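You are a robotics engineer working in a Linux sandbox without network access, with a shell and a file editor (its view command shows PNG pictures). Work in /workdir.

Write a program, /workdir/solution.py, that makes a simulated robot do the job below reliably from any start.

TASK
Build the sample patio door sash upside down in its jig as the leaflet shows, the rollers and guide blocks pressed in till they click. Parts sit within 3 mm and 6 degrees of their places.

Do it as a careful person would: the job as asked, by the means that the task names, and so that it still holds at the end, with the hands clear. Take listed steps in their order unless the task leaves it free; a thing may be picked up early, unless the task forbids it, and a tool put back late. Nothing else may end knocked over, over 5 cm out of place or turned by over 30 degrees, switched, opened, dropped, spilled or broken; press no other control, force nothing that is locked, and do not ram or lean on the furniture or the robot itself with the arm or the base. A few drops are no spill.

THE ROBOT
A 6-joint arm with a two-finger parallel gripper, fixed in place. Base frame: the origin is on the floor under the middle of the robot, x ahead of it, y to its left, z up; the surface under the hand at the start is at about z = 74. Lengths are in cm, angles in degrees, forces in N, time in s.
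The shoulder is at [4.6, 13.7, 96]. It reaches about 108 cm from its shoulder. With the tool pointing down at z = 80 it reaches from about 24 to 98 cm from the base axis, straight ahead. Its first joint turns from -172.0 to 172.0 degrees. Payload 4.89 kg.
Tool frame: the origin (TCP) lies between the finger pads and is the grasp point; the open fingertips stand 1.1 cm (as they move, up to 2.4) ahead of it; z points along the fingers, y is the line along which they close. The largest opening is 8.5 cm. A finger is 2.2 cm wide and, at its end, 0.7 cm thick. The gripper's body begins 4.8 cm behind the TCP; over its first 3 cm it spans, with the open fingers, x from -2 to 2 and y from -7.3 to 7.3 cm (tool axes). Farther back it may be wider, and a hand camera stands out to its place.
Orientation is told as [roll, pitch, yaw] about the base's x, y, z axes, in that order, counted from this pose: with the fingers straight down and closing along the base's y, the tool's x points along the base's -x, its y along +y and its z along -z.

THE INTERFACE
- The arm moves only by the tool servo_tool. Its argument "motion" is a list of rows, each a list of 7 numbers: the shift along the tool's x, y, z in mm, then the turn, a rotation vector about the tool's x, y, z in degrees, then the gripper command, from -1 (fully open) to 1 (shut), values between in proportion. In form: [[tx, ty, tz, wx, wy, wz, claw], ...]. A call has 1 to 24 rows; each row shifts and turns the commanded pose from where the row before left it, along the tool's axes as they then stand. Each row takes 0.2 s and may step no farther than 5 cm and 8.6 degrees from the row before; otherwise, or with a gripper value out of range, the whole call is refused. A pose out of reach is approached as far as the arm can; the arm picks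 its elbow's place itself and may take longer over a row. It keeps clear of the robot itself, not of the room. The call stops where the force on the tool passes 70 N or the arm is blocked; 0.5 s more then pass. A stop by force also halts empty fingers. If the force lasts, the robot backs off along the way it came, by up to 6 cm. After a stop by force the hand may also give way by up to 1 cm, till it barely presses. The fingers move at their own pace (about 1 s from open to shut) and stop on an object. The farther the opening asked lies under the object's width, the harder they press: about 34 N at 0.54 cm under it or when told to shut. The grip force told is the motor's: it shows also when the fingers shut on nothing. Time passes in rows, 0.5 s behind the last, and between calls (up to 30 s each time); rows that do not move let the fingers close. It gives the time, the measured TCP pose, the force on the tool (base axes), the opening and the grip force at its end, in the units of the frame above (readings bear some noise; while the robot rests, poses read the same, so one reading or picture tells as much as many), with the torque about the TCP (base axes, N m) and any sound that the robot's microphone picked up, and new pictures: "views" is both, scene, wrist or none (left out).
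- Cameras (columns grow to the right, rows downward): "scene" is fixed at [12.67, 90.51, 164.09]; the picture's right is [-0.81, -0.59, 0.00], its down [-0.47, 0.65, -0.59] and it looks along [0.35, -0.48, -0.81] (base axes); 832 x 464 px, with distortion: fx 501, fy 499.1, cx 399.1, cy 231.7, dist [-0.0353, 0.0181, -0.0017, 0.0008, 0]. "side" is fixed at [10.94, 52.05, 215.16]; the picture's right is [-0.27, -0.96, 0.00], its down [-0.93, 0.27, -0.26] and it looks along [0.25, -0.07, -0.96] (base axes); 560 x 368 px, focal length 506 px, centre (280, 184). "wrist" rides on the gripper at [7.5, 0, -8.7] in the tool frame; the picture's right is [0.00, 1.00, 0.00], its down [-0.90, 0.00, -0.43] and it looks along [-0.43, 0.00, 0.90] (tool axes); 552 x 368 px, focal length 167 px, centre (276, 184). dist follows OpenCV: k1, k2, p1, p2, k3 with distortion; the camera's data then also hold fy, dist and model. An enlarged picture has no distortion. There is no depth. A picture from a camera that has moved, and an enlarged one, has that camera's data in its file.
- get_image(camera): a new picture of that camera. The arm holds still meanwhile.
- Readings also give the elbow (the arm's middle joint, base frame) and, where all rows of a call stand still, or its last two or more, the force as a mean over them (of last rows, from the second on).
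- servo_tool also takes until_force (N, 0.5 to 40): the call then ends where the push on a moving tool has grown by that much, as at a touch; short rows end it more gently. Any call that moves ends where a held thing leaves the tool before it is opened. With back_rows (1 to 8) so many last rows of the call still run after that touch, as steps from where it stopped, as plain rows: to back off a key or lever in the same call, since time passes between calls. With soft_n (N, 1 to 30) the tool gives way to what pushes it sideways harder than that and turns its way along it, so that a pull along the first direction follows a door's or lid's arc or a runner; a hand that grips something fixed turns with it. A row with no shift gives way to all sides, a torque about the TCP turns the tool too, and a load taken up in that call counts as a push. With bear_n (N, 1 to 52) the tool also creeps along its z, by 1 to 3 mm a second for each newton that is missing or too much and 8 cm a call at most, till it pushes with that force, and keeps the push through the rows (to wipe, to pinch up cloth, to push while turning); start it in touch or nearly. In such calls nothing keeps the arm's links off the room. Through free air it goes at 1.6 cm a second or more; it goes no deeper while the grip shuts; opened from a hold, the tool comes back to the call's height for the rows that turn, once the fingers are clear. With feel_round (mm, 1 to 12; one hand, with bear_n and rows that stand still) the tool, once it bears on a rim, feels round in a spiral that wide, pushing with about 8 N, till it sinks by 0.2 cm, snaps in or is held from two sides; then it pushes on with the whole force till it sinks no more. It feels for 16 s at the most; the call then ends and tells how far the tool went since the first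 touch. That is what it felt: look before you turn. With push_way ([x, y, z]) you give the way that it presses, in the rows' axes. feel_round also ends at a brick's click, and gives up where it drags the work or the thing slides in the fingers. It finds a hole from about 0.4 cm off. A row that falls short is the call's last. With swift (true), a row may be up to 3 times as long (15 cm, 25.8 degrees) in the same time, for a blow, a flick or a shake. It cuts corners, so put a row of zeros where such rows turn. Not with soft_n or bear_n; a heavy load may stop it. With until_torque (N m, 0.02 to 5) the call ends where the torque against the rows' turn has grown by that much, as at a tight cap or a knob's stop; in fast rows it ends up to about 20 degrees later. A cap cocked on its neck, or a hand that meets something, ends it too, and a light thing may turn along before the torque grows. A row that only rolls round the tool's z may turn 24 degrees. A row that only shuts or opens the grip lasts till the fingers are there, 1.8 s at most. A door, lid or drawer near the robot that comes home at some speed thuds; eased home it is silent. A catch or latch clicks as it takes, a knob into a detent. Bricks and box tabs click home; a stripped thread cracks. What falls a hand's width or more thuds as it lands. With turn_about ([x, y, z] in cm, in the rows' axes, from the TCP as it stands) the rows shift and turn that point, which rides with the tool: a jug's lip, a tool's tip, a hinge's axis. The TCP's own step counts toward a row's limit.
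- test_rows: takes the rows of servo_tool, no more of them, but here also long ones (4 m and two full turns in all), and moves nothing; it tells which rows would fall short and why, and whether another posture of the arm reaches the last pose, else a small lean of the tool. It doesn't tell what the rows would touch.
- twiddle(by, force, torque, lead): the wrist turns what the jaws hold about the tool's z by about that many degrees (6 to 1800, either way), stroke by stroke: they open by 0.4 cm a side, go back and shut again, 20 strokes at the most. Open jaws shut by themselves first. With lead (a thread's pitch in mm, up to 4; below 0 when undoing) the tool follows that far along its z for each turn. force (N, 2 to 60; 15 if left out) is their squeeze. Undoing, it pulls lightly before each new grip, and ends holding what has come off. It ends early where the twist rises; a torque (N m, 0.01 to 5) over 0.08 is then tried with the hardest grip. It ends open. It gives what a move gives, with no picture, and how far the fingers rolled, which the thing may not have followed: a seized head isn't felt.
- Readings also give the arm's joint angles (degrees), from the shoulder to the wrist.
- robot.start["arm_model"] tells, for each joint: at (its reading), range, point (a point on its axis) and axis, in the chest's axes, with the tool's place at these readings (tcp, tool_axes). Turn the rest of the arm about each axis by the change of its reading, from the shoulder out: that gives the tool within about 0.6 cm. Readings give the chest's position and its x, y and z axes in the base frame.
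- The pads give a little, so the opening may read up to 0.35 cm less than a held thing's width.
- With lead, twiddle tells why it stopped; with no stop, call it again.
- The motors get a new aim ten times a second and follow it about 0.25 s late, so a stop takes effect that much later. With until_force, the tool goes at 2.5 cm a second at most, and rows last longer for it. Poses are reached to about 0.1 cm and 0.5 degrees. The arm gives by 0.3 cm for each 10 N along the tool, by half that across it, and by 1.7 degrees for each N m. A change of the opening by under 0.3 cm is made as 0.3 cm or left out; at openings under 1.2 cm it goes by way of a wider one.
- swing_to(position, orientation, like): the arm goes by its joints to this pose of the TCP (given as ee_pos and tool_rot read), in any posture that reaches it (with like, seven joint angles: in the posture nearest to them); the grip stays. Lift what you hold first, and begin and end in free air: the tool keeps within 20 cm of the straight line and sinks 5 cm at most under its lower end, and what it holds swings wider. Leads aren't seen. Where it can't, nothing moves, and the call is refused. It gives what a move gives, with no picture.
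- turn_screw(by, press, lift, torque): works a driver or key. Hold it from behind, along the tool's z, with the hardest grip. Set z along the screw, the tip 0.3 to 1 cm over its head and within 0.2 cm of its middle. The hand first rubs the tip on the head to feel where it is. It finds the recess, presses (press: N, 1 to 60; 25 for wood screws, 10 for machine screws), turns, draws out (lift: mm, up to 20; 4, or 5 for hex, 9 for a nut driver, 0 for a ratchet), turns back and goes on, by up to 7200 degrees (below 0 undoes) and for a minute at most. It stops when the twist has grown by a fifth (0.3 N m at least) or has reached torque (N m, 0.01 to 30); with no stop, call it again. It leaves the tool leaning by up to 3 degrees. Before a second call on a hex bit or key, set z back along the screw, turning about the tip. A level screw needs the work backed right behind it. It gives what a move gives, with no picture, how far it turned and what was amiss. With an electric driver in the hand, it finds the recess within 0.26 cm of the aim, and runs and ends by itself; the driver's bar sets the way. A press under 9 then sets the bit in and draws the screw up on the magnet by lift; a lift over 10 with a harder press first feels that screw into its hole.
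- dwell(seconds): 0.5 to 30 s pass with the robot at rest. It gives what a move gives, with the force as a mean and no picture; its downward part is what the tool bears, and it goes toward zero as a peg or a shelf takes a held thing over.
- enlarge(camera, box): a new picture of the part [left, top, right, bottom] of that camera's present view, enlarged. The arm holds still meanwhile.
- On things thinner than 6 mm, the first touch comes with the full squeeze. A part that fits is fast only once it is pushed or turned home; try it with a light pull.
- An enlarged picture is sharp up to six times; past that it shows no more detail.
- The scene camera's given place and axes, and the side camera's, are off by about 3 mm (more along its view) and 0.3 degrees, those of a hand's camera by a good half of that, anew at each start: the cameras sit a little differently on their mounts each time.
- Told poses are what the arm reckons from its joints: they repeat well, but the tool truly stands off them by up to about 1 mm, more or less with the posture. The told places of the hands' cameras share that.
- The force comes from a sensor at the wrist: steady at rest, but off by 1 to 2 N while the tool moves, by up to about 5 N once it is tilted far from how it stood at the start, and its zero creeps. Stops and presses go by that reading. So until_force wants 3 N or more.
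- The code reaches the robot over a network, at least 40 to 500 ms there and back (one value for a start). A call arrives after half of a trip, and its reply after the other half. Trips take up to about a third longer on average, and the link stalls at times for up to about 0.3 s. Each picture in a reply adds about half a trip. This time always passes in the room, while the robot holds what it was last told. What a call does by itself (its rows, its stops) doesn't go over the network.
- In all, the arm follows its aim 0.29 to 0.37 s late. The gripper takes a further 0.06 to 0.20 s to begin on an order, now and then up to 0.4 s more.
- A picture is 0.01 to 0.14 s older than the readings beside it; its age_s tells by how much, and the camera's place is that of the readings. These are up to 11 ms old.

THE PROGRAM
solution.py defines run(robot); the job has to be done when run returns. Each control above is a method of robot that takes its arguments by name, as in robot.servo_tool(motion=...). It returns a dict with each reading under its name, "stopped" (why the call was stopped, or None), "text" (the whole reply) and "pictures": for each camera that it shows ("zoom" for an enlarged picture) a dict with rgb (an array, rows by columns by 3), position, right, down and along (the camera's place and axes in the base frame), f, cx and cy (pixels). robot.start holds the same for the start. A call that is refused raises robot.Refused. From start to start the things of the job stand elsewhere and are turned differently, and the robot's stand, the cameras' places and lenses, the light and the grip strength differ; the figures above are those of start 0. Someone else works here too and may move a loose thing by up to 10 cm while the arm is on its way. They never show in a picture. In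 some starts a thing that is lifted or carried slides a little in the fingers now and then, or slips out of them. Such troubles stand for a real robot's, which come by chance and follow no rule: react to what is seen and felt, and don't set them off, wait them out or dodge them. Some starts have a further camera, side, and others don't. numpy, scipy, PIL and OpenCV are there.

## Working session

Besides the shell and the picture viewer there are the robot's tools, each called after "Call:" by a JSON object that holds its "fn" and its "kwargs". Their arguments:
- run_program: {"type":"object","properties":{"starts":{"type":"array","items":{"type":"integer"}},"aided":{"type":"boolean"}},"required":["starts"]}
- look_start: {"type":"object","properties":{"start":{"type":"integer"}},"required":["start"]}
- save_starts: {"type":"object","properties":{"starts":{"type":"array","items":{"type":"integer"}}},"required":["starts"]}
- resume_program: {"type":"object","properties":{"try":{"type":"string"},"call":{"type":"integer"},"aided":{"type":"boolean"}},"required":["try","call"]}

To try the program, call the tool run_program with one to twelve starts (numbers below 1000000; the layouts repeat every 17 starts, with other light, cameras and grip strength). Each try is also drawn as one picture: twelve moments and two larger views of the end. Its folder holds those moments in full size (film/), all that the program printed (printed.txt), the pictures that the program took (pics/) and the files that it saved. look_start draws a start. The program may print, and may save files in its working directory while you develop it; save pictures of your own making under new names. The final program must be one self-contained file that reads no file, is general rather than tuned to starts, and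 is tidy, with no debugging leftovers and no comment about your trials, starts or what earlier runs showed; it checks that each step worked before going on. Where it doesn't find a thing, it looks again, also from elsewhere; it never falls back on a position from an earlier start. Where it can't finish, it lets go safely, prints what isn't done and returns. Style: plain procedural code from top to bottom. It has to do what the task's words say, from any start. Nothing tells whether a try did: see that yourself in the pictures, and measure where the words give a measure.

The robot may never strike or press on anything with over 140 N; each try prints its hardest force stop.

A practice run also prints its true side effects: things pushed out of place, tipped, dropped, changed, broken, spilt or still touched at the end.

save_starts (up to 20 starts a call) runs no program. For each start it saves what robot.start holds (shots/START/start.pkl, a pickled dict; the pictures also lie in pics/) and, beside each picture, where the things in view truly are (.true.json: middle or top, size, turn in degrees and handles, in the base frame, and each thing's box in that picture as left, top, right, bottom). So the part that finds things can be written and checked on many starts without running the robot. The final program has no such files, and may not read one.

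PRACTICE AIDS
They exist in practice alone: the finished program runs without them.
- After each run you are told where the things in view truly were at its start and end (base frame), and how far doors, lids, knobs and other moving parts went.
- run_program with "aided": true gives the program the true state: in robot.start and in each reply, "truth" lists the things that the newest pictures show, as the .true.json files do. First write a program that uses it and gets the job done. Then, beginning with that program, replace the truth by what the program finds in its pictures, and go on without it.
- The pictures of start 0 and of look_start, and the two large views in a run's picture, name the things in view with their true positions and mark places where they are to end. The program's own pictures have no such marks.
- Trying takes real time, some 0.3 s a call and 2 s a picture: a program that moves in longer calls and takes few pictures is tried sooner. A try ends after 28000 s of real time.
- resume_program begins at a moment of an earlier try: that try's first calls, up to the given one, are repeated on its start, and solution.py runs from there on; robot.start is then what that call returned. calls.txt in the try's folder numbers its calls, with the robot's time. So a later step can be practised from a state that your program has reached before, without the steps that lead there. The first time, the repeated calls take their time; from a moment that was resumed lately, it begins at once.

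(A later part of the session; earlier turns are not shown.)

```bash
cd /workdir; cat src/d_survey.py
```

```text
# ---------------------------------------------------------------- finding the bench

BENCH_DEPTH, BENCH_WIDTH = 48, 84
BENCH_TINT = np.array([0.05, -0.2])


def tints(image):
    """Brightness, red over green and blue over green, all as logarithms."""
    logs = np.log(image + 10)
    return np.stack([logs.mean(-1), logs[..., 0] - logs[..., 1], logs[..., 2] - logs[..., 1]], -1)


def grid(pose, half_x, half_y, cell):
    x, y = np.meshgrid(*[np.arange(-half + cell / 2, half, cell) for half in (half_x, half_y)], indexing='ij')
    return apply(pose, np.stack([x, y, 0 * x], -1))


def find_bench(view):
    """The pose of the middle of the beige bench top; its x points to the wall."""
    outline = np.zeros((BENCH_DEPTH + 8, BENCH_WIDTH + 8), 'f4')
    outline[4:-4, 4:-4] = 1
    front, sides = np.zeros_like(outline), np.zeros_like(outline)
    front[3:5, 4:-4] = 0.5 / BENCH_WIDTH
    sides[4:-4, [3, 4, -5, -4]] = 0.25 / BENCH_DEPTH
    patch = outline / outline.sum() - 0.5 * (1 - outline) / (1 - outline).sum()
    best = (-np.inf, None)
    for yaw in range(-15, 16, 3):
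        points = grid(frame((60, 0, world.top), (0, 0, yaw)), 70, 120, 1)
        seen = tints(sample(view.image, project(view, points)))
        beige = np.nan_to_num(np.exp(-(((seen[..., 1:] - BENCH_TINT) / 0.11) ** 2).sum(-1) / 2)).astype('f4')
        steps = [np.minimum(np.nan_to_num(norm(np.gradient(seen, axis=k), axis=-1)), 0.15).astype('f4') for k in (0, 1)]
        score = cv2.filter2D(beige, -1, patch) + cv2.filter2D(steps[0], -1, 2 * front) + cv2.filter2D(steps[1], -1, 2 * sides)
        if score.max() > best[0]:
            best = (score.max(), frame(points.reshape(-1, 3)[score.argmax()] - [0.5, 0.5, 0], (0, 0, yaw)))
    note('bench', float(best[0]), show(best[1]))  #DEV
    return best[1]


def refine_bench(views):
    """The bench's pose, set by its front edge."""
    front = Record(edges=rim(rectangle(BENCH_DEPTH / 2, BENCH_WIDTH / 2), 0.01).edges[1:2], solids=[])
    bench = Record(kind=Record(shape=front))
    fits = [fit_pose(bench, world.bench @ frame((x, 0, 0)), views, (0.2, 0, 0, 0, 0, 0.1), (0.3,)) for x in np.arange(-3, 3.1, 0.3)]
    return max(fits, key=lambda fit: fit.evidence).pose


def keep_out_around(bench):
    """The wall, and the room that things on the neighbouring benches may take up, beyond any part that has strayed there."""
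    back, side = BENCH_DEPTH / 2, BENCH_WIDTH / 2
    boxes = [box((back - 0.5, back + 40), (-200, 200), (-70, 150))]
    parts = [inv(bench) @ thing.pose @ thing.kind.bulk for thing in loose_parts()]
    for sign in (-1, 1):
        free = max([side + 2.5] + [sign * part[1, 3] + extent(part)[1] + 1 for part in parts])
        boxes += [box((-back, back), sign * np.array([free, side + 60]), (0, 11)),
                  box((4, back), sign * np.array([max(free, side + 6), side + 60]), (0, 33))]
    return bench @ np.array(boxes)


def looking(eye, target, yaw):
    """The tool pose with the camera at eye and the fingers parallel to its line of sight to the target."""
    sight = unit(target - eye)
    lean = unit(np.cross([0, 0, -1], sight)) * np.degrees(np.arccos(-sight[2]))
    return frame(eye, lean) @ turned(z=yaw) @ POINTING_DOWN @ frame(-NOMINAL_MOUNT[:3, 3])


def usable(poses, carried, around, margin):
    joints, reached = joints_for(poses)
    boxes = arm_boxes(joints[reached], carried)
    reached[reached] = (clearance(boxes, around) > margin) & (off_bench(boxes) > margin)
    return reached


def look_from(eye, target, yaw, zoom=1.75):
    """A picture of the target from the nearest spot to eye that the arm can get to, or None."""
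    inward = unit((arm.shoulder - eye) * [1, 1, 0])
    shifts = sorted((inward * back + [0, 0, up] for back in range(0, 40, 3) for up in range(0, 20, 3)), key=norm)
    poses = np.array([looking(eye + shift, target, yaw) for shift in shifts])
    for pose in poses[usable(poses, carried_boxes(), obstacles(), 2.5)][:3]:
        if route(arm.aim, pose, carried_boxes(), obstacles()):
            travel(pose)
            return photo(zoom, target if zoom > 1.75 else None)
    return None


def survey_views(shift):
    """Pictures of the whole bench from a row of spots before it and a row above it."""
    spots = [(-25, -28), (6, -30), (6, -6), (-25, -4), (-25, 20), (5, 18), (2, 38), (-25, 40)]
    ends = apply(world.bench, [(0, -30, 0), (0, 30, 0)])
    if norm(ends - arm.aim[:3, 3], axis=1).argmin():
        spots.reverse()
    return with_colours([look_from(apply(world.bench, (x + shift, y - shift, 42)), apply(world.bench, (-5, 0.8 * y, 0)), 0)
                         for x, y in spots])


def calibrate(views):
    """Finds how the hand's camera really sits, from pictures of the jig with the hand turned different ways."""
    solids = [blockers(view, world.jig) for view in views]
    jig = fit_pose(world.jig, world.jig.pose, views[-4:], FLAT, (0.7, 0.5)).pose

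    def poses(values):
        return frame(values[:3], values[3:6]), jig @ frame(values[6:9], (0, 0, values[9]))

    def layout(values):
        error, pose = poses(values)
        return [(view, view.told @ error, JIG.shape, pose, s) for view, s in zip(views, solids)]

    def attempt(x, y):
        return fit_edges(layout, [0.1] * 3 + [0.15] * 3 + [1, 1, 0.03, 3], (0.4, 0.3, 0.25, 0.15, 0.1, 0.1), np.r_[x, y, np.zeros(8)])

    values, fits = max(itertools.starmap(attempt, [(0, 0), *rectangle(0.25, 0.25)]), key=lambda fit: fit[1].mean())
    note('calibration', values, float(fits.mean()))  #DEV
    arm.mount_error, world.jig.pose = poses(values)


def calibrate_scene(view, things):
    """Finds how the fixed camera really looks, from things whose places are known. Tells whether they fit."""
    solids = [blockers(view, thing) for thing in things]

    def error(values):
        return frame(values[:3], values[3:])

    def layout(values):
        return [(view, view.told @ error(values), thing.kind.shape, thing.pose, s) for thing, s in zip(things, solids)]

    tries = [fit_edges(layout, [0.1, 0.1, 0.15, 0.3, 0.3, 0.1], (0.5, 0.3, 0.2, 0.12), np.r_[0, 0, 0, x, y, 0])
             for x, y in itertools.product((-0.6, -0.3, 0, 0.3, 0.6), repeat=2)]
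    values, fits = max(tries, key=lambda fit: fit[1].mean())
    note('scene calibration', values, float(fits.mean()), len(fits))  #DEV
    world.scene_error = error(values)
    return fits.mean() > 0.4 and len(fits) > 60


# ---------------------------------------------------------------- finding things on the bench

CELL = 0.25
SLICE = (BENCH_DEPTH / 2 + 3, BENCH_WIDTH / 2 + 9)
FLAT = (1, 1, 0, 0, 0, 8)


def ramp(values, low, high):
    return np.clip((values - low) / (high - low), 0, 1)


def against_bench(view):
    """The tints of a view, less those of the bare bench nearby."""
    seen = tints(cv2.GaussianBlur(view.image, (0, 0), 0.8))
    on_bench = sample(seen, project(view, grid(world.bench, 23, 41, 0.5))).reshape(-1, 3)
    on_bench = on_bench[norm(on_bench[:, 1:] - BENCH_TINT, axis=1) < 0.2]
    seen -= np.median(on_bench if len(on_bench) > 50 else seen.reshape(-1, 3), 0)
    for _ in range(2):
        small = seen[2::4, 2::4]
        bare = np.exp(-((small / [0.25, 0.035, 0.05]) ** 2).sum(-1, keepdims=True)).astype('f4')
        drift = cv2.GaussianBlur(small * bare, (0, 0), 10) / (cv2.GaussianBlur(bare, (0, 0), 10)[..., None] + 0.02)
        seen -= cv2.resize(drift, seen.shape[1::-1])
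    return seen


def colour_maps(view):
    """For each colour, how well a pixel goes with it: 1 if it has it, 0 on the bench, 0.4 on other things."""
    light, red, blue = against_bench(view).transpose(2, 0, 1)
    dark = ramp(3 * (red + blue) - light, 0.5, 0.75) * ramp(light, -0.25, -0.4)
    neutral = ramp(blue - red / 2, 0.05, 0.11)
    silver = neutral * ramp(light, -0.75, -0.55)
    maps = dict(dark=dark, silver=silver, white=silver * ramp(light, -0.3, -0.05), grey=silver * ramp(light, 0.2, 0),
                wood=ramp(red - blue, 0.12, 0.22) * ramp(light, -1.1, -0.8))
    other = 0.4 * np.max([neutral, *maps.values()], 0)
    glass = ramp(-red - 0.3 * blue, 0.05, 0.1) * ramp(light, -0.9, -0.7)
    return dict(glass=glass.astype('f4'), **{colour: np.maximum(share, other).astype('f4') for colour, share in maps.items()})


def with_colours(views):
    """The views that could be taken, each with its maps of colours."""
    return [Record(**vars(view), colours=colour_maps(view)) for view in views if view]


def covered(view, boxes):
    """The pixels that some boxes take up."""
    mask = np.zeros(view.image.shape[:2], 'u1')
    camera = camera_of(view)
    corners = np.array(list(itertools.product((-1, 1), repeat=3)))
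    lattice = np.array([a + (b - a) * k / 8 for a, b in itertools.combinations(corners, 2) if norm(a - b) == 2 for k in range(9)])
    for some_box in boxes:
        points = apply(some_box, lattice)
        points = points[(points - camera[:3, 3]) @ camera[:3, 2] > 1]
        if len(points):
            cv2.fillConvexPoly(mask, cv2.convexHull(np.round(project(view, points)).astype('i4')), 1)
    return cv2.dilate(mask, np.ones((3, 3))) > 0


def unexplained(view, colour, things):
    """A view's map of a colour, with gaps where the robot and some things are."""
    return np.where(covered(view, [*view.robot, *(t.pose @ b for t in things for b in t.kind.boxes)]), np.nan, view.colours[colour])


def colour_slice(views, maps, height):
    """How well all views agree on a colour, over a plane at some height above the bench."""
    points = grid(raised(world.bench, height), *SLICE, CELL)
    corners = points[[0, 0, -1, -1], [0, -1, 0, -1]]
    cells = np.array([[0, 0], [1, 0], [0, 1], [1, 1]]) * (np.array(points.shape[1::-1]) - 1)
    logs = []
    for view, share in zip(views, maps):
        camera = camera_of(view)
        lens = np.array([[view.focal[0], 0, view.centre[0]], [0, view.focal[1], view.centre[1]], [0, 0, 1]])
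        warp = np.linalg.lstsq(np.c_[cells, np.ones(4)], apply(inv(camera), corners) @ lens.T, rcond=None)[0].T
        logs.append(np.log(0.08 + cv2.warpPerspective(share, warp, points.shape[1::-1], borderValue=np.nan,
                                                      flags=cv2.INTER_LINEAR | cv2.WARP_INVERSE_MAP)))
    count = np.isfinite(logs).sum(0)
    return np.where(count > 0, np.exp((np.nansum(logs, 0) + 0.5 * np.log(0.3)) / (count + 0.5)) - 0.08, 0).astype('f4')


def rectangles_in(plane, half, yaws, wanted, open_sides=(0, 1, 2, 3)):
    """Where rectangles of a size stand out from a slice: (score, pose on the bench), best first."""
    span = int(norm(plane.shape)) + 1
    inner = np.maximum(np.round((np.array(half) - 0.2) / CELL).astype(int), 1)
    near = inner + 3
    far = near + 3
    strips = [(near[0], far[0], -inner[1], inner[1]), (-far[0], -near[0], -inner[1], inner[1]),
              (-inner[0], inner[0], near[1], far[1]), (-inner[0], inner[0], -far[1], -near[1])]
    peaks, edge = [], far.max()
    for yaw in yaws:
        warp = cv2.getRotationMatrix2D((span / 2 - 0.5, span / 2 - 0.5), yaw, 1)
        warp[:, 2] += np.array(plane.shape[::-1]) / 2 - span / 2
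        sums = cv2.integral(np.pad(cv2.warpAffine(plane, warp, (span, span), flags=cv2.INTER_LINEAR | cv2.WARP_INVERSE_MAP), edge),
                            sdepth=cv2.CV_32F)

        def mean(top, bottom, left, right):
            a, b, c, d = (sums[edge + i:edge + i + span, edge + j:edge + j + span] for i in (top, bottom) for j in (left, right))
            return (a - b - c + d) / ((bottom - top) * (right - left))

        sides = np.array([mean(*strips[k]) for k in open_sides])
        score = mean(-inner[0], inner[0], -inner[1], inner[1]) - 0.5 * (sides.max(0) + sides.mean(0))
        for _ in range(wanted):
            _, best, _, (column, row) = cv2.minMaxLoc(score)
            cv2.circle(score, (column, row), int(max(inner.min() * 2, inner.max(), 6)), -1, -1)
            peaks.append((best, world.bench @ turned(z=yaw) @ frame(np.array([row - span / 2, column - span / 2, 0]) * CELL)))
    chosen = []
    for score, pose in sorted(peaks, key=lambda peak: -peak[0]):
        if score > 0.15 and all(norm(pose[:3, 3] - other[:3, 3]) > max(min(half), 0.5 * max(half), 1.5) for _, other in chosen):
            chosen.append((score, pose))
    return chosen[:wanted]


def part_of(kind, pose):
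    return Record(kind=kind, pose=pose, built=False, doubtful=False, merit=0, shifts=0)


def same_pose(kind, a, b, distance=0.5, angle=10):
    return any((apart(a, b @ turn) < (distance, angle)).all() for turn in kind.alike)


def resting_ways(kind):
    """Turns that bring each axis of a thing up, leaving out those that make no difference."""
    if kind in (JIG, HOLDER):
        return [turned()]
    return [turned(), turned(x=90), turned(y=90)][:2 if kind.half[0] == kind.half[1] else 3]


def standing(kind, way, foot):
    """The pose of a thing that stands in a way on a spot."""
    return foot @ frame((0, 0, np.abs(way[2, :3]) @ kind.half)) @ way


def on_wheel(kind, pose):
    return kind is ROLLER and pose[2, 2] < -0.5


def nearest_way(kind, pose):
    """The way of standing on a face that is most like a pose."""
    return max((way for way in FACES_UP if not on_wheel(kind, way)), key=lambda way: way[2, :3] @ pose[2, :3])


def settled(kind, pose):
    """The pose on the bench that is most like a pose."""
    way = nearest_way(kind, pose)
    return standing(kind, way, level(pose @ inv(way), world.top))


def underside(kind, pose):
    return apply(pose, kind.shape.edges[:, 0])[:, 2].min()


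def flips(kind, pose, slack=0.01):
    """The pose of a thing, and the different ones in which it takes up the same room, give or take slack."""
    half, poses = extent(kind.bulk), [pose]
    for turn in [] if kind in (JIG, HOLDER) else CUBE_TURNS:
        other = pose @ frame(kind.bulk[:3, 3]) @ turn @ frame(-kind.bulk[:3, 3])
        other = raised(other, lowest(pose @ kind.bulk[None]) - lowest(other @ kind.bulk[None]))
        fills = np.abs(extent(turn @ kind.bulk) - half).max() < slack
        if fills and underside(kind, other) > world.top - 0.7 and not any(same_pose(kind, other, p) for p in poses):
            poses.append(other)
    return poses


def colour_at(point, colour, views):
    shares = [sample(view.colours[colour], project(view, point)[None, None])[0, 0] for view in views]
    return np.mean([share for share in shares if np.isfinite(share)] or [0])


def best_fit(thing, poses, views, spread, reaches):
    """The best fit of a thing from several first guesses, whichever way round it is.

    A roller's wheel has to show its colour. The seal looks much the same upside down, which is the less likely way.
    """
    def worth(fit):
        wheel = colour_at(apply(fit.pose, (0, 0, 1.2)), 'wood', views) if thing.kind is ROLLER else 1
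        inverted = thing.kind is SEAL and fit.pose[2, 2] < -0.5
        return fit.evidence - abs(fit.evidence) * (0.7 * (1 - wheel) + 0.22 * inverted)

    rough = max((fit_pose(thing, pose, views, spread, reaches[:-1]) for pose in poses), key=lambda fit: fit.evidence)
    return max((fit_pose(thing, pose, views, spread, reaches[1:]) for pose in flips(thing.kind, rough.pose)), key=worth)


def candidates(kind, way, views, maps, wanted):
    """Things of a kind that may be resting in a way, each with a merit."""
    bulk = standing(kind, way, np.eye(4)) @ kind.bulk
    half = extent(bulk)
    plane = colour_slice(views, maps, bulk[2, 3] + half[2] - 0.15)
    period = 90 if half[0] == half[1] else 180
    spots = rectangles_in(plane, half[:2], np.arange(0, period, np.clip(np.degrees(0.4 / half[:2].max()), 2, 12)), wanted)
    if half[:2].max() < 1.3 * half[:2].min() < 3:
        nudges = [turned(z=yaw) for yaw in range(0, period, 30)]
    else:
        nudges = [frame(np.eye(3)[half[:2].argmin()] * shift) for shift in (0, -0.45, 0.45)]
        nudges += [turned(z=yaw) for yaw in (-3, 3) if half[:2].max() > 4]
    upright_pane = kind is PANE and way[2, 2] > 0.5
    if upright_pane:
        spots += [(0.8, t.pose) for t in world.things if t.kind is HOLDER]
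        spots += [(score, raised(spot, BOARD)) for score, spot in spots]
        nudges = [frame((shift, 0, 0), (lean, 0, 0)) for shift in (0, -0.8, 0.8) for lean in (-2, 2)]
    found = []
    for score, spot in spots:
        thing = part_of(kind, spot)
        poses = [standing(kind, way, spot @ nudge @ frame(bulk[:3, 3] * [-1, -1, 0])) for nudge in nudges]
        fit = best_fit(thing, poses, views, (1, 1, 0, 2, 2, 8) if upright_pane else FLAT, (0.6, 0.35, 0.2))
        thing.pose, thing.quality, thing.merit = fit.pose, fit.quality, score * fit.quality ** 2
        if abs(apply(inv(world.bench), fit.pose[:3, 3])[0]) < BENCH_DEPTH / 2 - 0.3:
            found.append(thing)
    return found


def strayed(pose):
    """Whether a pose is on a neighbouring bench, where other things may look like a part."""
    return abs(apply(inv(world.bench), pose[:3, 3])[1]) > BENCH_WIDTH / 2 + 1


def may_lean(thing):
    """A guide block on its side may lie level or lean on its stem."""
    return thing.kind is GUIDE and abs(thing.pose[2, 2]) < 0.9


def missing(kind):
    return dict((k.name, count) for k, count in STOCK)[kind.name] - sum(t.kind is kind for t in world.things)


def search(kinds, views):
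    """Adds to the known things those of the kinds that the views show."""
    for _ in range(2):
        maps = {kind.name: [unexplained(view, kind.colour, world.things) for view in views] for kind in kinds if missing(kind)}
        found = [thing for kind in kinds if missing(kind) for way in resting_ways(kind)
                 for thing in candidates(kind, way, views, maps[kind.name], missing(kind) + 1 + 3 * world.upset)]
        count = len(world.things)
        for thing in sorted(found, key=lambda t: strayed(t.pose) - t.merit):
            taken = [t.pose @ t.kind.boxes for t in world.things if {t.kind.name, thing.kind.name} != {PANE.name, HOLDER.name}]
            free = clearance((thing.pose @ thing.kind.boxes)[None], np.concatenate(taken))[0] > -0.3
            if free and thing.merit > .04: note('   cand', thing.kind.name, show(thing.pose), float(thing.quality), float(thing.merit), missing(thing.kind))  #DEV
            if free and missing(thing.kind) and thing.quality > 0.42 and thing.merit > 0.08:
                thing.doubtful = (thing.quality < 0.55 or strayed(thing.pose) or may_lean(thing)) and thing.kind not in (JIG, HOLDER)
                world.things.append(thing)
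        if len(world.things) == count:
            break


def find_leaflet(views):
    """The leaflet in a list, which is empty if the views do not show it."""
    plane = colour_slice(views, [view.colours['silver'] for view in views], 0.5)
    leaflet = part_of(LEAFLET, world.bench)
    for score, spot in rectangles_in(plane, (1.5, 21), np.arange(-30, 31, 2), 4, open_sides=(1, 3)):
        fit = fit_pose(leaflet, spot @ frame((-1.5, 0, 0)), views, FLAT, (1.5, 1, 0.6, 0.3))
        if abs(apply(inv(world.bench), fit.pose[:3, 3])[0]) < BENCH_DEPTH / 2 - 5 and score * fit.quality > leaflet.merit:
            leaflet.pose, leaflet.merit = fit.pose, score * fit.quality
    return [leaflet] if leaflet.merit > 0.1 else []


# ---------------------------------------------------------------- finding parts that have fallen

FREE = (0.5, 0.5, 0.5, 8, 8, 8)
ON_STEM = frame((0, 0, -0.15), (68, 0, 0))


def skin_of(kind):
    """Spots on the faces that have a part's colour, and their normals, scaled by each spot's share of the outline."""
    spots, normals = [], []
    boxes = [GLASS] if kind is PANE else [kind.bulk] if kind is ROLLER else kind.boxes
    for face in (some_box @ turn for some_box in boxes for turn in FACES_UP):
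        half = norm(face[:3, :2], axis=0)
        steps = [(np.arange(count) + 0.5) / count * 2 - 1 for count in np.clip(np.round(half / 0.35), 1, 10)]
        on_face = apply(face, list(itertools.product(*steps, [1])))
        spots += [*on_face]
        normals += [unit(face[:3, 2]) * half.prod() / len(on_face)] * len(on_face)
    return np.array(spots), 4 * np.array(normals) / norm(normals, axis=1).sum()


def stray_colour(kind, views):
    """For each view, where a part's colour shows over the bench and is not accounted for. The pane is told by its glass."""
    things = [t for t in world.things if t.kind.colour != 'wood' and not (kind is PANE and t.kind is LEAFLET)]
    room = world.bench @ box((-24, 24), (-42, 42), (-0.1, 25 if kind is PANE else 0))
    colour = 'glass' if kind is PANE else kind.colour
    return [np.where(covered(view, [room]), unexplained(view, colour, things), np.nan) for view in views]


def stray_spots(kind, views):
    """The few spots on or a little over the bench that have a part's colour from all sides."""
    heights, maps = (0.6, 3, 6, 10, 15) if kind is PANE else (0.6, 1.6, 2.8, 4.2, 6), stray_colour(kind, views)
    shares = np.array([cv2.blur(colour_slice(views, maps, height), (4, 4)) for height in heights]).ravel()
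    points = np.array([grid(raised(world.bench, height), *SLICE, CELL) for height in heights]).reshape(-1, 3)
    spots = []
    while len(spots) < 3 and shares.max() > 0.4:
        spots.append(points[shares.argmax()])
        shares[norm((points - spots[-1])[:, :2], axis=1) < 1.5 + kind.half.max()] = 0
    return spots


def best_covers(kind, spot, views, guess):
    """The poses at a spot in which a part's outline best covers its colour, found by trial, and how well they do."""
    spots, normals = skin_of(kind)
    maps = [np.nan_to_num(2 * share - 1, nan=-0.1) for share in stray_colour(kind, views)]
    chance = np.random.default_rng(0)
    levers = np.sqrt((spots ** 2).sum(1).mean() - (spots ** 2).mean(0))

    def cover(turns, places):
        points = spots @ turns.transpose(0, 2, 1) + places[:, None]
        sunk = np.maximum(world.top - points[..., 2].min(1), 0)
        points[..., 2] += sunk[:, None]
        places[:, 2] += sunk
        areas = np.array([np.einsum('pij,pi->pj', turns, unit(camera_of(view)[:3, 3] - places)) @ normals.T for view in views]).clip(0)
        return (areas * [sample(share, project(view, points), 0) for view, share in zip(views, maps)]).sum(2).mean(0)

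    turns = Rotation.from_quat(chance.normal(size=(4000, 4))).as_matrix()
    places = spot - np.einsum('pij,pj->pi', turns, chance.choice(spots, 4000)) + chance.normal(0, 0.4, (4000, 3))
    if guess:
        turns[0], places[0] = guess.pose[:3, :3], guess.pose[:3, 3]
    best = cover(turns, places).argsort()[-12:]
    for noise in np.geomspace(0.6, 0.06, 14):
        steps = chance.normal(0, noise, (12, 50, 6)) * (np.arange(50) > 0)[:, None]
        turns = turns[best].repeat(50, 0) @ Rotation.from_rotvec(steps[..., 3:].reshape(-1, 3) / levers).as_matrix()
        places = (places[best, None] + 0.6 * steps[..., :3]).reshape(-1, 3)
        covers = cover(turns, places)
        best = covers.reshape(12, 50).argmax(1) + 50 * np.arange(12)
    best = best[np.argsort(-covers[best])[:6]]
    return [np.r_[np.c_[turns[k], places[k]], [[0, 0, 0, 1]]] for k in best], covers[best[0]]


def could_rest(kind, pose):
    """Whether a part at a pose is over the bench, stands on something and is not inside anything."""
    gaps = [clearance((pose @ kind.boxes)[None], t.pose @ t.kind.boxes)[0] for t in world.things]
    over_bench = (np.abs(apply(inv(world.bench), pose[:3, 3])[:2]) < (BENCH_DEPTH / 2 + 0.5, SLICE[1])).all()
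    return over_bench and min(gaps) > -0.8 - 0.2 * kind.half.max() and min(*gaps, underside(kind, pose) - world.top) < 0.7


def locate(kind, spot, views, guess=None):
    """A part at a spot in whatever pose fits best. It lies flat on the bench if that fits about as well."""
    poses, cover = best_covers(kind, spot, views, guess)
    poses += [guess.pose] if guess else []
    if kind is GUIDE and guess:
        poses += [settled(kind, guess.pose) @ inv(nearest_way(kind, guess.pose)) @ turn @ ON_STEM for turn in QUARTER_TURNS]
    thing = part_of(kind, poses[0])
    fit = best_fit(thing, poses, views, FREE, (0.5, 0.3, 0.2, 0.12))
    flats = [standing(kind, way, level(fit.pose @ inv(way), world.top)) for way in FACES_UP if not on_wheel(kind, way)]
    flat = best_fit(thing, flats, views, FLAT, (0.5, 0.3, 0.2, 0.12))
    fit = flat if flat.quality > 0.9 * fit.quality and flat.count > 0.5 * fit.count else fit
    support = max(cover, 4 * (fit.quality - 0.44) * (fit.count > 150), 0)
    thing.pose, thing.quality, thing.merit = fit.pose, fit.quality, support * fit.quality * could_rest(kind, fit.pose)
    note('   locate', kind.name, len(views), show(fit.pose), 'cover', float(cover), 'q', float(fit.quality), fit.count, 'merit', float(thing.merit), versus(thing, fit.pose))  #DEV
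    return thing


def views_round(spot, large):
    """Close pictures of a spot from the sides from which it can be seen."""
    solids = [solid_of(t.pose @ b) for t in world.things for b in t.kind.boxes]
    eyes = [spot + (32 if large else 24) * turned(z=yaw)[:3, :3] @ unit(np.array([0.7, 0, 1])) for yaw in range(0, 360, 45)]
    eyes = [eye for eye in eyes if not hidden(spot[None] + [0, 0, 0.5], eye, solids)[0]]
    eyes = [spot + [0, 0, 30]] + eyes[::2 if len(eyes) > 5 else 1]
    return with_colours([look_from(eye, spot, 0, 1.8 if large else 3) for eye in eyes])


def examine(guess):
    """Looks closely from several sides at where a part is thought to be, and notes what is found there."""
    world.things = others(guess)
    unseen = box((-24, 24), (-42, 42), (0, 14 if missing(STILE) or missing(PANE) else 4))
    world.keep_out = np.array([*world.keep_out, *guess.pose @ guess.kind.boxes, world.bench @ unseen])
    close = views_round(guess.pose[:3, 3], guess.kind.half.max() > 3)
    world.keep_out = keep_out_around(world.bench)
    spot = apply(guess.pose, guess.kind.boxes[0][:3, 3])
    found = [locate(kind, spot, close, guess) for kind, _ in STOCK[2:] if missing(kind) and close]
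    best = max(found, key=lambda t: t.merit, default=None)
    if best and best.quality > 0.39 and best.merit > (0.12 if best.quality > 0.5 else 0.2):
        world.things.append(best)


def find_fallen(views):
    """Takes a close look at the parts that are in doubt, and at spots where a missing part may lie in any pose."""
    checked = []
    for _ in range(8):
        guesses = [t for t in world.things if t.doubtful]
        guesses = guesses or [locate(kind, spot, views) for kind, _ in STOCK[2:] if missing(kind) for spot in stray_spots(kind, views)]
        guesses = [t for t in guesses if t.doubtful or (t.merit > 0.03 and all(apart(t.pose, pose)[0] > 2 for pose in checked))]
        if not guesses:
            return
        guess = max(guesses, key=lambda t: t.merit)
        checked += [] if guess.doubtful else [guess.pose]
        examine(guess)
```

```bash
cd /workdir; cat src/e_grasp.py
```

```text
# ---------------------------------------------------------------- choosing a grip

HOPELESS = 16


def handles_of(kind, axis):
    """The blocks of a part that the pads can pinch along one of its axes, and spots on it to aim them at."""
    if kind.half[axis] > 3 or (axis == 2 and kind not in (HEAD_RAIL, ROLLER_RAIL, SEAL)):
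        return [], []
    if kind is ROLLER:
        wheel = [box((-1.2, 1.2), (-0.42, 0.42), (0.5, 1.7))] if axis == 1 else []
        return [kind.bulk] + wheel, [(0, 0, z) for z in (-0.7, -0.35, 0, 0.6, 1.2)]
    if kind is GUIDE:
        return [box((-1.1, 1.1), (-1.1, 1.1), (0.1, 0.9)), kind.boxes[1]], [(0, 0, 0.5), (0, 0, -0.7)]
    if kind is SEAL and axis == 2:
        return [box((-1.7, 1.7), (-0.6, 0.6), (-1.2, 1.13))], [(0, 0, 0)]
    if kind is SEAL:
        return [box((-1.8, 1.8), (-0.7, 0.7), (-1.2, 0)), box((-1.67, 1.67), (-0.57, 0.57), (0, 1))], [(0, 0, -0.6), (0, 0, 0.6)]
    ends = np.array([-1, 1]) * (kind.half[2] - 1)
    if kind is PANE:
        return [kind.bulk], [(x, 0, 0.9 * z) for x in (-6, -3, 0, 3, 6) for z in ends] + [(-7.2, 0, 0), (7.2, 0, 0)]
    if kind in (HEAD_RAIL, ROLLER_RAIL):
        return [kind.bulk], [(x, 0, z) for x in (-3, 0, 3) for z in ends]
    return [kind.bulk], [(0, 0, z) for z in (*ends, *ends / 2, 0)]


def grips_of(kind):
    """The ways to hold a part: tool poses in its frame, with width, middle of the contact and a cost."""
    pad = grid(frame((0, 0, -1.8), (90, 0, 0)), 1.1, 1.8, 0.2).reshape(-1, 3)
    grips = []
    for axis, across in enumerate((turned(z=90), turned(), turned(x=90))):
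        blocks, spots = handles_of(kind, axis)
        for spot, angle, depth in itertools.product(spots, range(0, 360, 15), (-0.3, 0, 0.3, 0.6, 0.9, 1.2)):
            tips = frame(spot * (1 - np.eye(3)[axis])) @ across @ turned(y=angle) @ frame((0, 0, depth))
            points = apply(tips, pad)
            widths = np.max([(np.abs(np.delete(apply(inv(b), points), axis, 1)) < 1).all(1) * 2 * b[axis, axis] for b in blocks], 0)
            touching = points[widths > max(widths.max() - 0.05, 0)]
            area = 0.04 * len(touching)
            tool = tips @ frame((0, 0, -fingertip(widths.max())))
            if area > 0.7 and clearance((tool @ hand_boxes(widths.max())[:4])[None], kind.boxes)[0] > 1:
                grips += [(tool @ turn, widths.max(), touching.mean(0), 2.5 / area + 0.1 * widths.max()) for turn in HALF_TURN]
    tools, widths, contacts, costs = map(np.array, zip(*grips))
    return Record(tools=tools, widths=widths, contacts=contacts, costs=costs, skews=0 * costs)


def standoff(kind, pose, tool, width):
    """The tool drawn back along its fingers till they are clear of a part."""
    rise = (pose[2, 3] + np.abs(pose[2, :3]) @ kind.half + 2.5) - (tool[..., 2, 3] + fingertip(width) * tool[..., 2, 2])
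    back = tool.copy()
    back[..., :3, 3] -= tool[..., :3, 2] * np.clip(rise / np.maximum(-tool[..., 2, 2], 0.5), 4, 9)[..., None]
    return back


def rough_grips(thing):
    """Grips that only do to shift a part: near the ends of a rail, or turned about the upright against a smaller part's faces."""
    grips = thing.kind.grips
    offsets, yaws = np.array([(x, 0) for x in (0, -6.5, 6.5)] if thing.kind.half[0] > 3 else [(0, a) for a in (0, 15, -15, 30, -30, 45)]).T
    changes = [frame((offset, 0, 0), yaw * thing.pose[2, :3]) for offset, yaw in zip(offsets, yaws)]
    tools = np.concatenate([change @ grips.tools for change in changes])
    contacts = np.concatenate([apply(change, grips.contacts) for change in changes])
    skews = np.repeat(np.abs(yaws), len(grips.tools))
    spans = 2 * extent(inv(tools) @ thing.kind.bulk)[:, 1]
    widths = np.where(skews > 0, np.ceil(2 * spans) / 2, np.tile(grips.widths, len(yaws)))
    costs = np.tile(grips.costs, len(yaws)) + 0.15 * skews + np.where(widths < 7.1, 0, np.inf)
    return Record(tools=tools, widths=widths, contacts=contacts, costs=costs, skews=skews)


def grip_costs(kind, grips, pose, rise, play, things):
    """What speaks against each grip on a part at a pose among things: lean, tight room, leverage and a poor view.

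    rise is how far the part goes straight up from there, play how much wider the fingers open.
    """
    tools = pose @ grips.tools
    lean = np.degrees(np.arccos(np.clip(-tools[:, 2, 2], -1, 1)))
    sight = unit(pose[:3, 3] - (tools @ NOMINAL_MOUNT)[:, :3, 3])
    costs = (lean / 30) ** 1.5 + 1.2 * (1 + sight[:, 2]) + 0.6 * norm((grips.contacts @ pose[:3, :3].T)[:, :2], axis=1)
    tips = tools[:, 2, 3] + fingertip(grips.widths) * tools[:, 2, 2] - 1.1 * np.abs(tools[:, 2, 0])
    costs[(lean > 93) | (tips < world.top + 0.1) | np.isinf(grips.costs)] = np.inf
    tight = np.concatenate([t.pose @ t.kind.boxes for t in things if t.built or t.kind is HOLDER])
    loose = np.concatenate([world.keep_out] + [t.pose @ t.kind.boxes for t in things if not (t.built or t.kind is HOLDER)])
    back = standoff(kind, pose, tools, grips.widths)
    middle = tools.copy()
    middle[:, :3, 3] = (tools + back)[:, :3, 3] / 2
    widths, which = np.unique(grips.widths, return_inverse=True)
    gaps = np.full((2, len(tools)), 1.5)
    for poses, extra in ((tools, 0), (tools, play), (middle, play), (back, play), (frame((0, 0, rise)) @ tools, 0)):
        left = np.nonzero(np.isfinite(costs))[0]
        if not len(left):
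            break
        joints, reached = joints_for(poses[left])
        costs[left] += np.where(reached, 0.02 * np.maximum(35 - joints[:, 2], 0), np.inf)
        joints, left = joints[reached], left[reached]
        boxes = arm_boxes(joints, np.array([hand_boxes(min(w + extra, FULL_OPENING)) for w in widths])[which[left]])
        gaps[:, left] = np.minimum(gaps[:, left], [np.minimum(clearance(boxes, tight, 1.5), off_bench(boxes)),
                                                   clearance(boxes, loose, 1.5)])
        costs[(gaps[0] < 0.13) | (gaps[1] < 0.2)] = np.inf
    return costs + 3 * np.maximum(0.4 - gaps[0], 0) + 2 * (1.5 - gaps[1]) ** 2


def lift_of(thing):
    return 3.0 if thing.kind is PANE else 1.5


def sash_before(kind):
    """The parts of the sash as they will stand when the last part of a kind is fetched."""
    count = max(index for index, step in enumerate(STEPS) if step.kind is kind)
    return [Record(kind=step.kind, pose=world.jig.pose @ step.place, built=True) for step in STEPS[:count]]


def cost_later(kind, pose):
    """What it will cost to take a part at a pose beside the grown sash."""
    things = [t for t in world.things if t.kind in (JIG, HOLDER, LEAFLET)] + sash_before(kind)
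    return min((kind.grips.costs + grip_costs(kind, kind.grips, pose, 1.5, 1.6, things)).min(), HOPELESS)


def free_spots(thing, way):
    """Three roomy spots on the bench within easy reach, for a part that rests in a way."""
    spots = np.array([frame(p) for p in grid(world.bench, BENCH_DEPTH / 2 - 8, BENCH_WIDTH / 2 - 10, 2).reshape(-1, 3)])
    length = (np.abs(way[:2, :3]) @ thing.kind.half).max()
    probes = [turned(z=yaw) @ box((-length, length), (-0.1, 0.1), (0, 12)) for yaw in range(0, 180, 30)]
    probes = probes if length > 3 else [box((-0.1, 0.1), (-0.1, 0.1), (0, 12))]
    room = np.max([clearance(spots[:, None] @ probe, obstacles(thing), 13) for probe in probes], 0)
    worth = room - 0.2 * np.maximum(np.abs(norm(spots[:, :2, 3] - arm.shoulder[:2], axis=1) - 58) - 8, 0)
    worth -= 0.05 * norm(spots[:, :2, 3] - thing.pose[:2, 3], axis=1) + 10 * (room < 3.6)
    chosen = []
    for _ in range(3):
        chosen.append(spots[worth.argmax()])
        worth[norm(spots[:, :3, 3] - chosen[-1][:3, 3], axis=1) < 14] = -np.inf
    return chosen


def resting_places(thing, ways=None):
    """Poses in which a part can be put down to be taken again: on the bench, or for the pane in its holder.

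    A guide block cannot be brought from its head to its side in one grip, so it may be set on an edge from which it tips over.
    """
    kind, around, places = thing.kind, obstacles(thing), []
    if kind is PANE:
        return [Record(pose=standing(kind, turned(y=90 * k), raised(t.pose, BOARD) @ turn), rise=4, cost=3 + k % 2, final=False)
                for t in world.things if t.kind is HOLDER for k in range(4) for turn in HALF_TURN]
    if ways is None:
        ways = FACES_UP + [turned(x=105)] if kind is GUIDE and thing.pose[2, 2] < -0.5 else FACES_UP
    for spot, way, yaw in [(spot, way, yaw) for way in ways for spot in free_spots(thing, way) for yaw in range(0, 360, 30)]:
        passed = np.linspace(thing.pose[:3, 3], spot[:3, 3], 12)
        detour = 0.03 * norm(passed[0] - passed[-1]) + 0.5 * (norm(passed - world.jig.pose[:3, 3], axis=1) < 12).sum()
        pose = standing(kind, way, spot @ turned(z=yaw))
        half = np.abs(way[:3, :3]) @ kind.half
        steady = half[:2].min() / half[2] > 0.1 and not on_wheel(kind, pose)
        on_bench = (np.abs(apply(inv(world.bench), pose[:3, 3])) + extent(inv(world.bench) @ pose @ kind.boxes[0]))[0] < BENCH_DEPTH / 2
        if steady and on_bench and clearance((pose @ kind.boxes)[None], around)[0] > 2:
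            places.append(Record(pose=pose, rise=1.5, cost=2.5 + detour + 0.4 * half[2] / half[:2].min(), final=False))
    return places


def taking_costs(thing, grips):
    """The cost of taking a part with each grip, and how much wider than the part the fingers then open."""
    wide, narrow = (grip_costs(thing.kind, grips, thing.pose, lift_of(thing), play, others(thing)) + 2 * (2 - play) for play in (2, 1))
    tools = thing.pose @ grips.tools
    costs = grips.costs + np.minimum(wide, narrow) + 0.002 * np.abs(joints_for(tools)[0] - joints_for(arm.aim)[0]).max(1)
    for failed in world.failed_grips:
        change = np.abs(inv(failed) @ tools)
        costs += 4 * ((change[:, :3, 3].max(1) < 1.5) & (change[:, 1, 1] > 0.9) & (change[:, 2, 2] > 0.9))
    return costs, np.where(wide <= narrow, 2.0, 1.0)


def plans_from(thing, grips, plays, goals, table):
    """The cheapest grips for each goal, from a table of costs."""
    plans = []
    for goal, costs in zip(goals, table):
        for k in np.argsort(costs)[:6]:
            if np.isfinite(costs[k]):
                swing = np.ptp(joints_for(np.array([thing.pose, goal.pose]) @ grips.tools[k])[0], axis=0).max()
                plans.append(Record(thing=thing, goal=goal, cost=costs[k] + 0.006 * swing, tool=grips.tools[k], width=grips.widths[k],
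                                    contact=grips.contacts[k], skew=grips.skews[k], play=plays[k], slide=None))
    return plans


def direct_plans(thing, goals):
    """Ways to bring a part to one of its goals with one grip."""
    kind, grips = thing.kind, thing.kind.grips
    taking, plays = taking_costs(thing, grips)
    table = [taking + grip_costs(kind, grips, goal.pose, goal.rise, 1.2, others(thing)) + goal.cost for goal in goals]
    return plans_from(thing, grips, plays, goals, table)


def regrip_plans(thing, goals):
    """Ways to bring a part to a resting place from which a few more grips lead to one of its goals."""
    kind, grips = thing.kind, thing.kind.grips
    taking, plays = taking_costs(thing, grips)
    rests = resting_places(thing)
    if not rests or np.isinf(taking).all():
        return []
    onward = np.min([grip_costs(kind, grips, goal.pose, goal.rise, 1.2, others(thing)) + goal.cost for goal in goals], 0)
    resting = np.array([grip_costs(kind, grips, rest.pose, rest.rise, 1.6, others(thing)) for rest in rests])
    for _ in range(3):
        via = resting + ((resting + grips.costs + onward).min(1) + [rest.cost for rest in rests])[:, None]
        onward = np.minimum(onward, via.min(0))
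    return plans_from(thing, grips, plays, rests, taking + via)


def shifting_plans(thing, way):
    """Ways to bring a part to a roomier spot, where it is set down in a way."""
    grips = rough_grips(thing)
    taking, plays = taking_costs(thing, grips)
    best = np.argsort(taking)[:60]
    grips = Record(**{name: values[best] for name, values in vars(grips).items()})
    rests = resting_places(thing, [way])
    rests = [rest for rest in rests if apart(rest.pose, thing.pose)[0] > 5 and np.isfinite(taking[best[0]])]
    table = [taking[best] + grip_costs(thing.kind, grips, rest.pose, rest.rise, 1.6, others(thing)) + rest.cost + cost_later(thing.kind, rest.pose)
             for rest in rests]
    return plans_from(thing, grips, plays[best], rests, table)


def sliding_plans(pane):
    """Ways to slide a pane that lies on its face: off what is under it, and after that part way over the bench's edge."""
    start, plans = settled(PANE, pane.pose), []
    propped = (apart(start, pane.pose) > (0.6, 4)).any()
    depth = apply(inv(world.bench), start[:3, 3])[0] + BENCH_DEPTH / 2
    for inset, side in itertools.product((8, 11, 14) if propped else (2.3,), range(-20, 21, 2)) if abs(start[2, 1]) > 0.5 else ():
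        shift = world.bench[:3, :3] @ [inset - depth, side, 0]
        passed = np.array([frame(part) @ start @ PANE.boxes * [1, 10, 1, 1] for part in np.linspace(0, shift, 12)])
        gaps = np.array([clearance(passed, obstacle[None]) for obstacle in obstacles(pane)])
        if gaps[:, -1].min() > 0.5 and (gaps > np.minimum(gaps[:, :1], 0.5) - 0.1).all():
            goal = frame(shift) @ start
            taking = 0 if propped else (PANE.grips.costs + grip_costs(PANE, PANE.grips, goal, 3, 2, others(pane))).min()
            plans.append(Record(thing=pane, slide=shift, cost=taking + 0.15 * norm(shift) - 0.5 * gaps[:, -1].min()))
    return [plan for plan in plans if np.isfinite(plan.cost)]


def first_with_a_way(plans):
    """The cheapest plan for which the arm has a clear way to the part, and with it to the goal."""
    for plan in sorted(plans, key=lambda plan: plan.cost)[:24]:
        thing, goal = plan.thing, plan.goal
        opened = hand_boxes(min(plan.width + plan.play, FULL_OPENING))
        loaded = np.concatenate([hand_boxes(plan.width), inv(plan.tool) @ thing.kind.boxes])
        if (route(arm.aim, standoff(thing.kind, thing.pose, thing.pose @ plan.tool, plan.width), opened, obstacles())
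                and route(raised(thing.pose, lift_of(thing)) @ plan.tool, raised(goal.pose, goal.rise) @ plan.tool, loaded, obstacles(thing))):
            return plan
    return None
```

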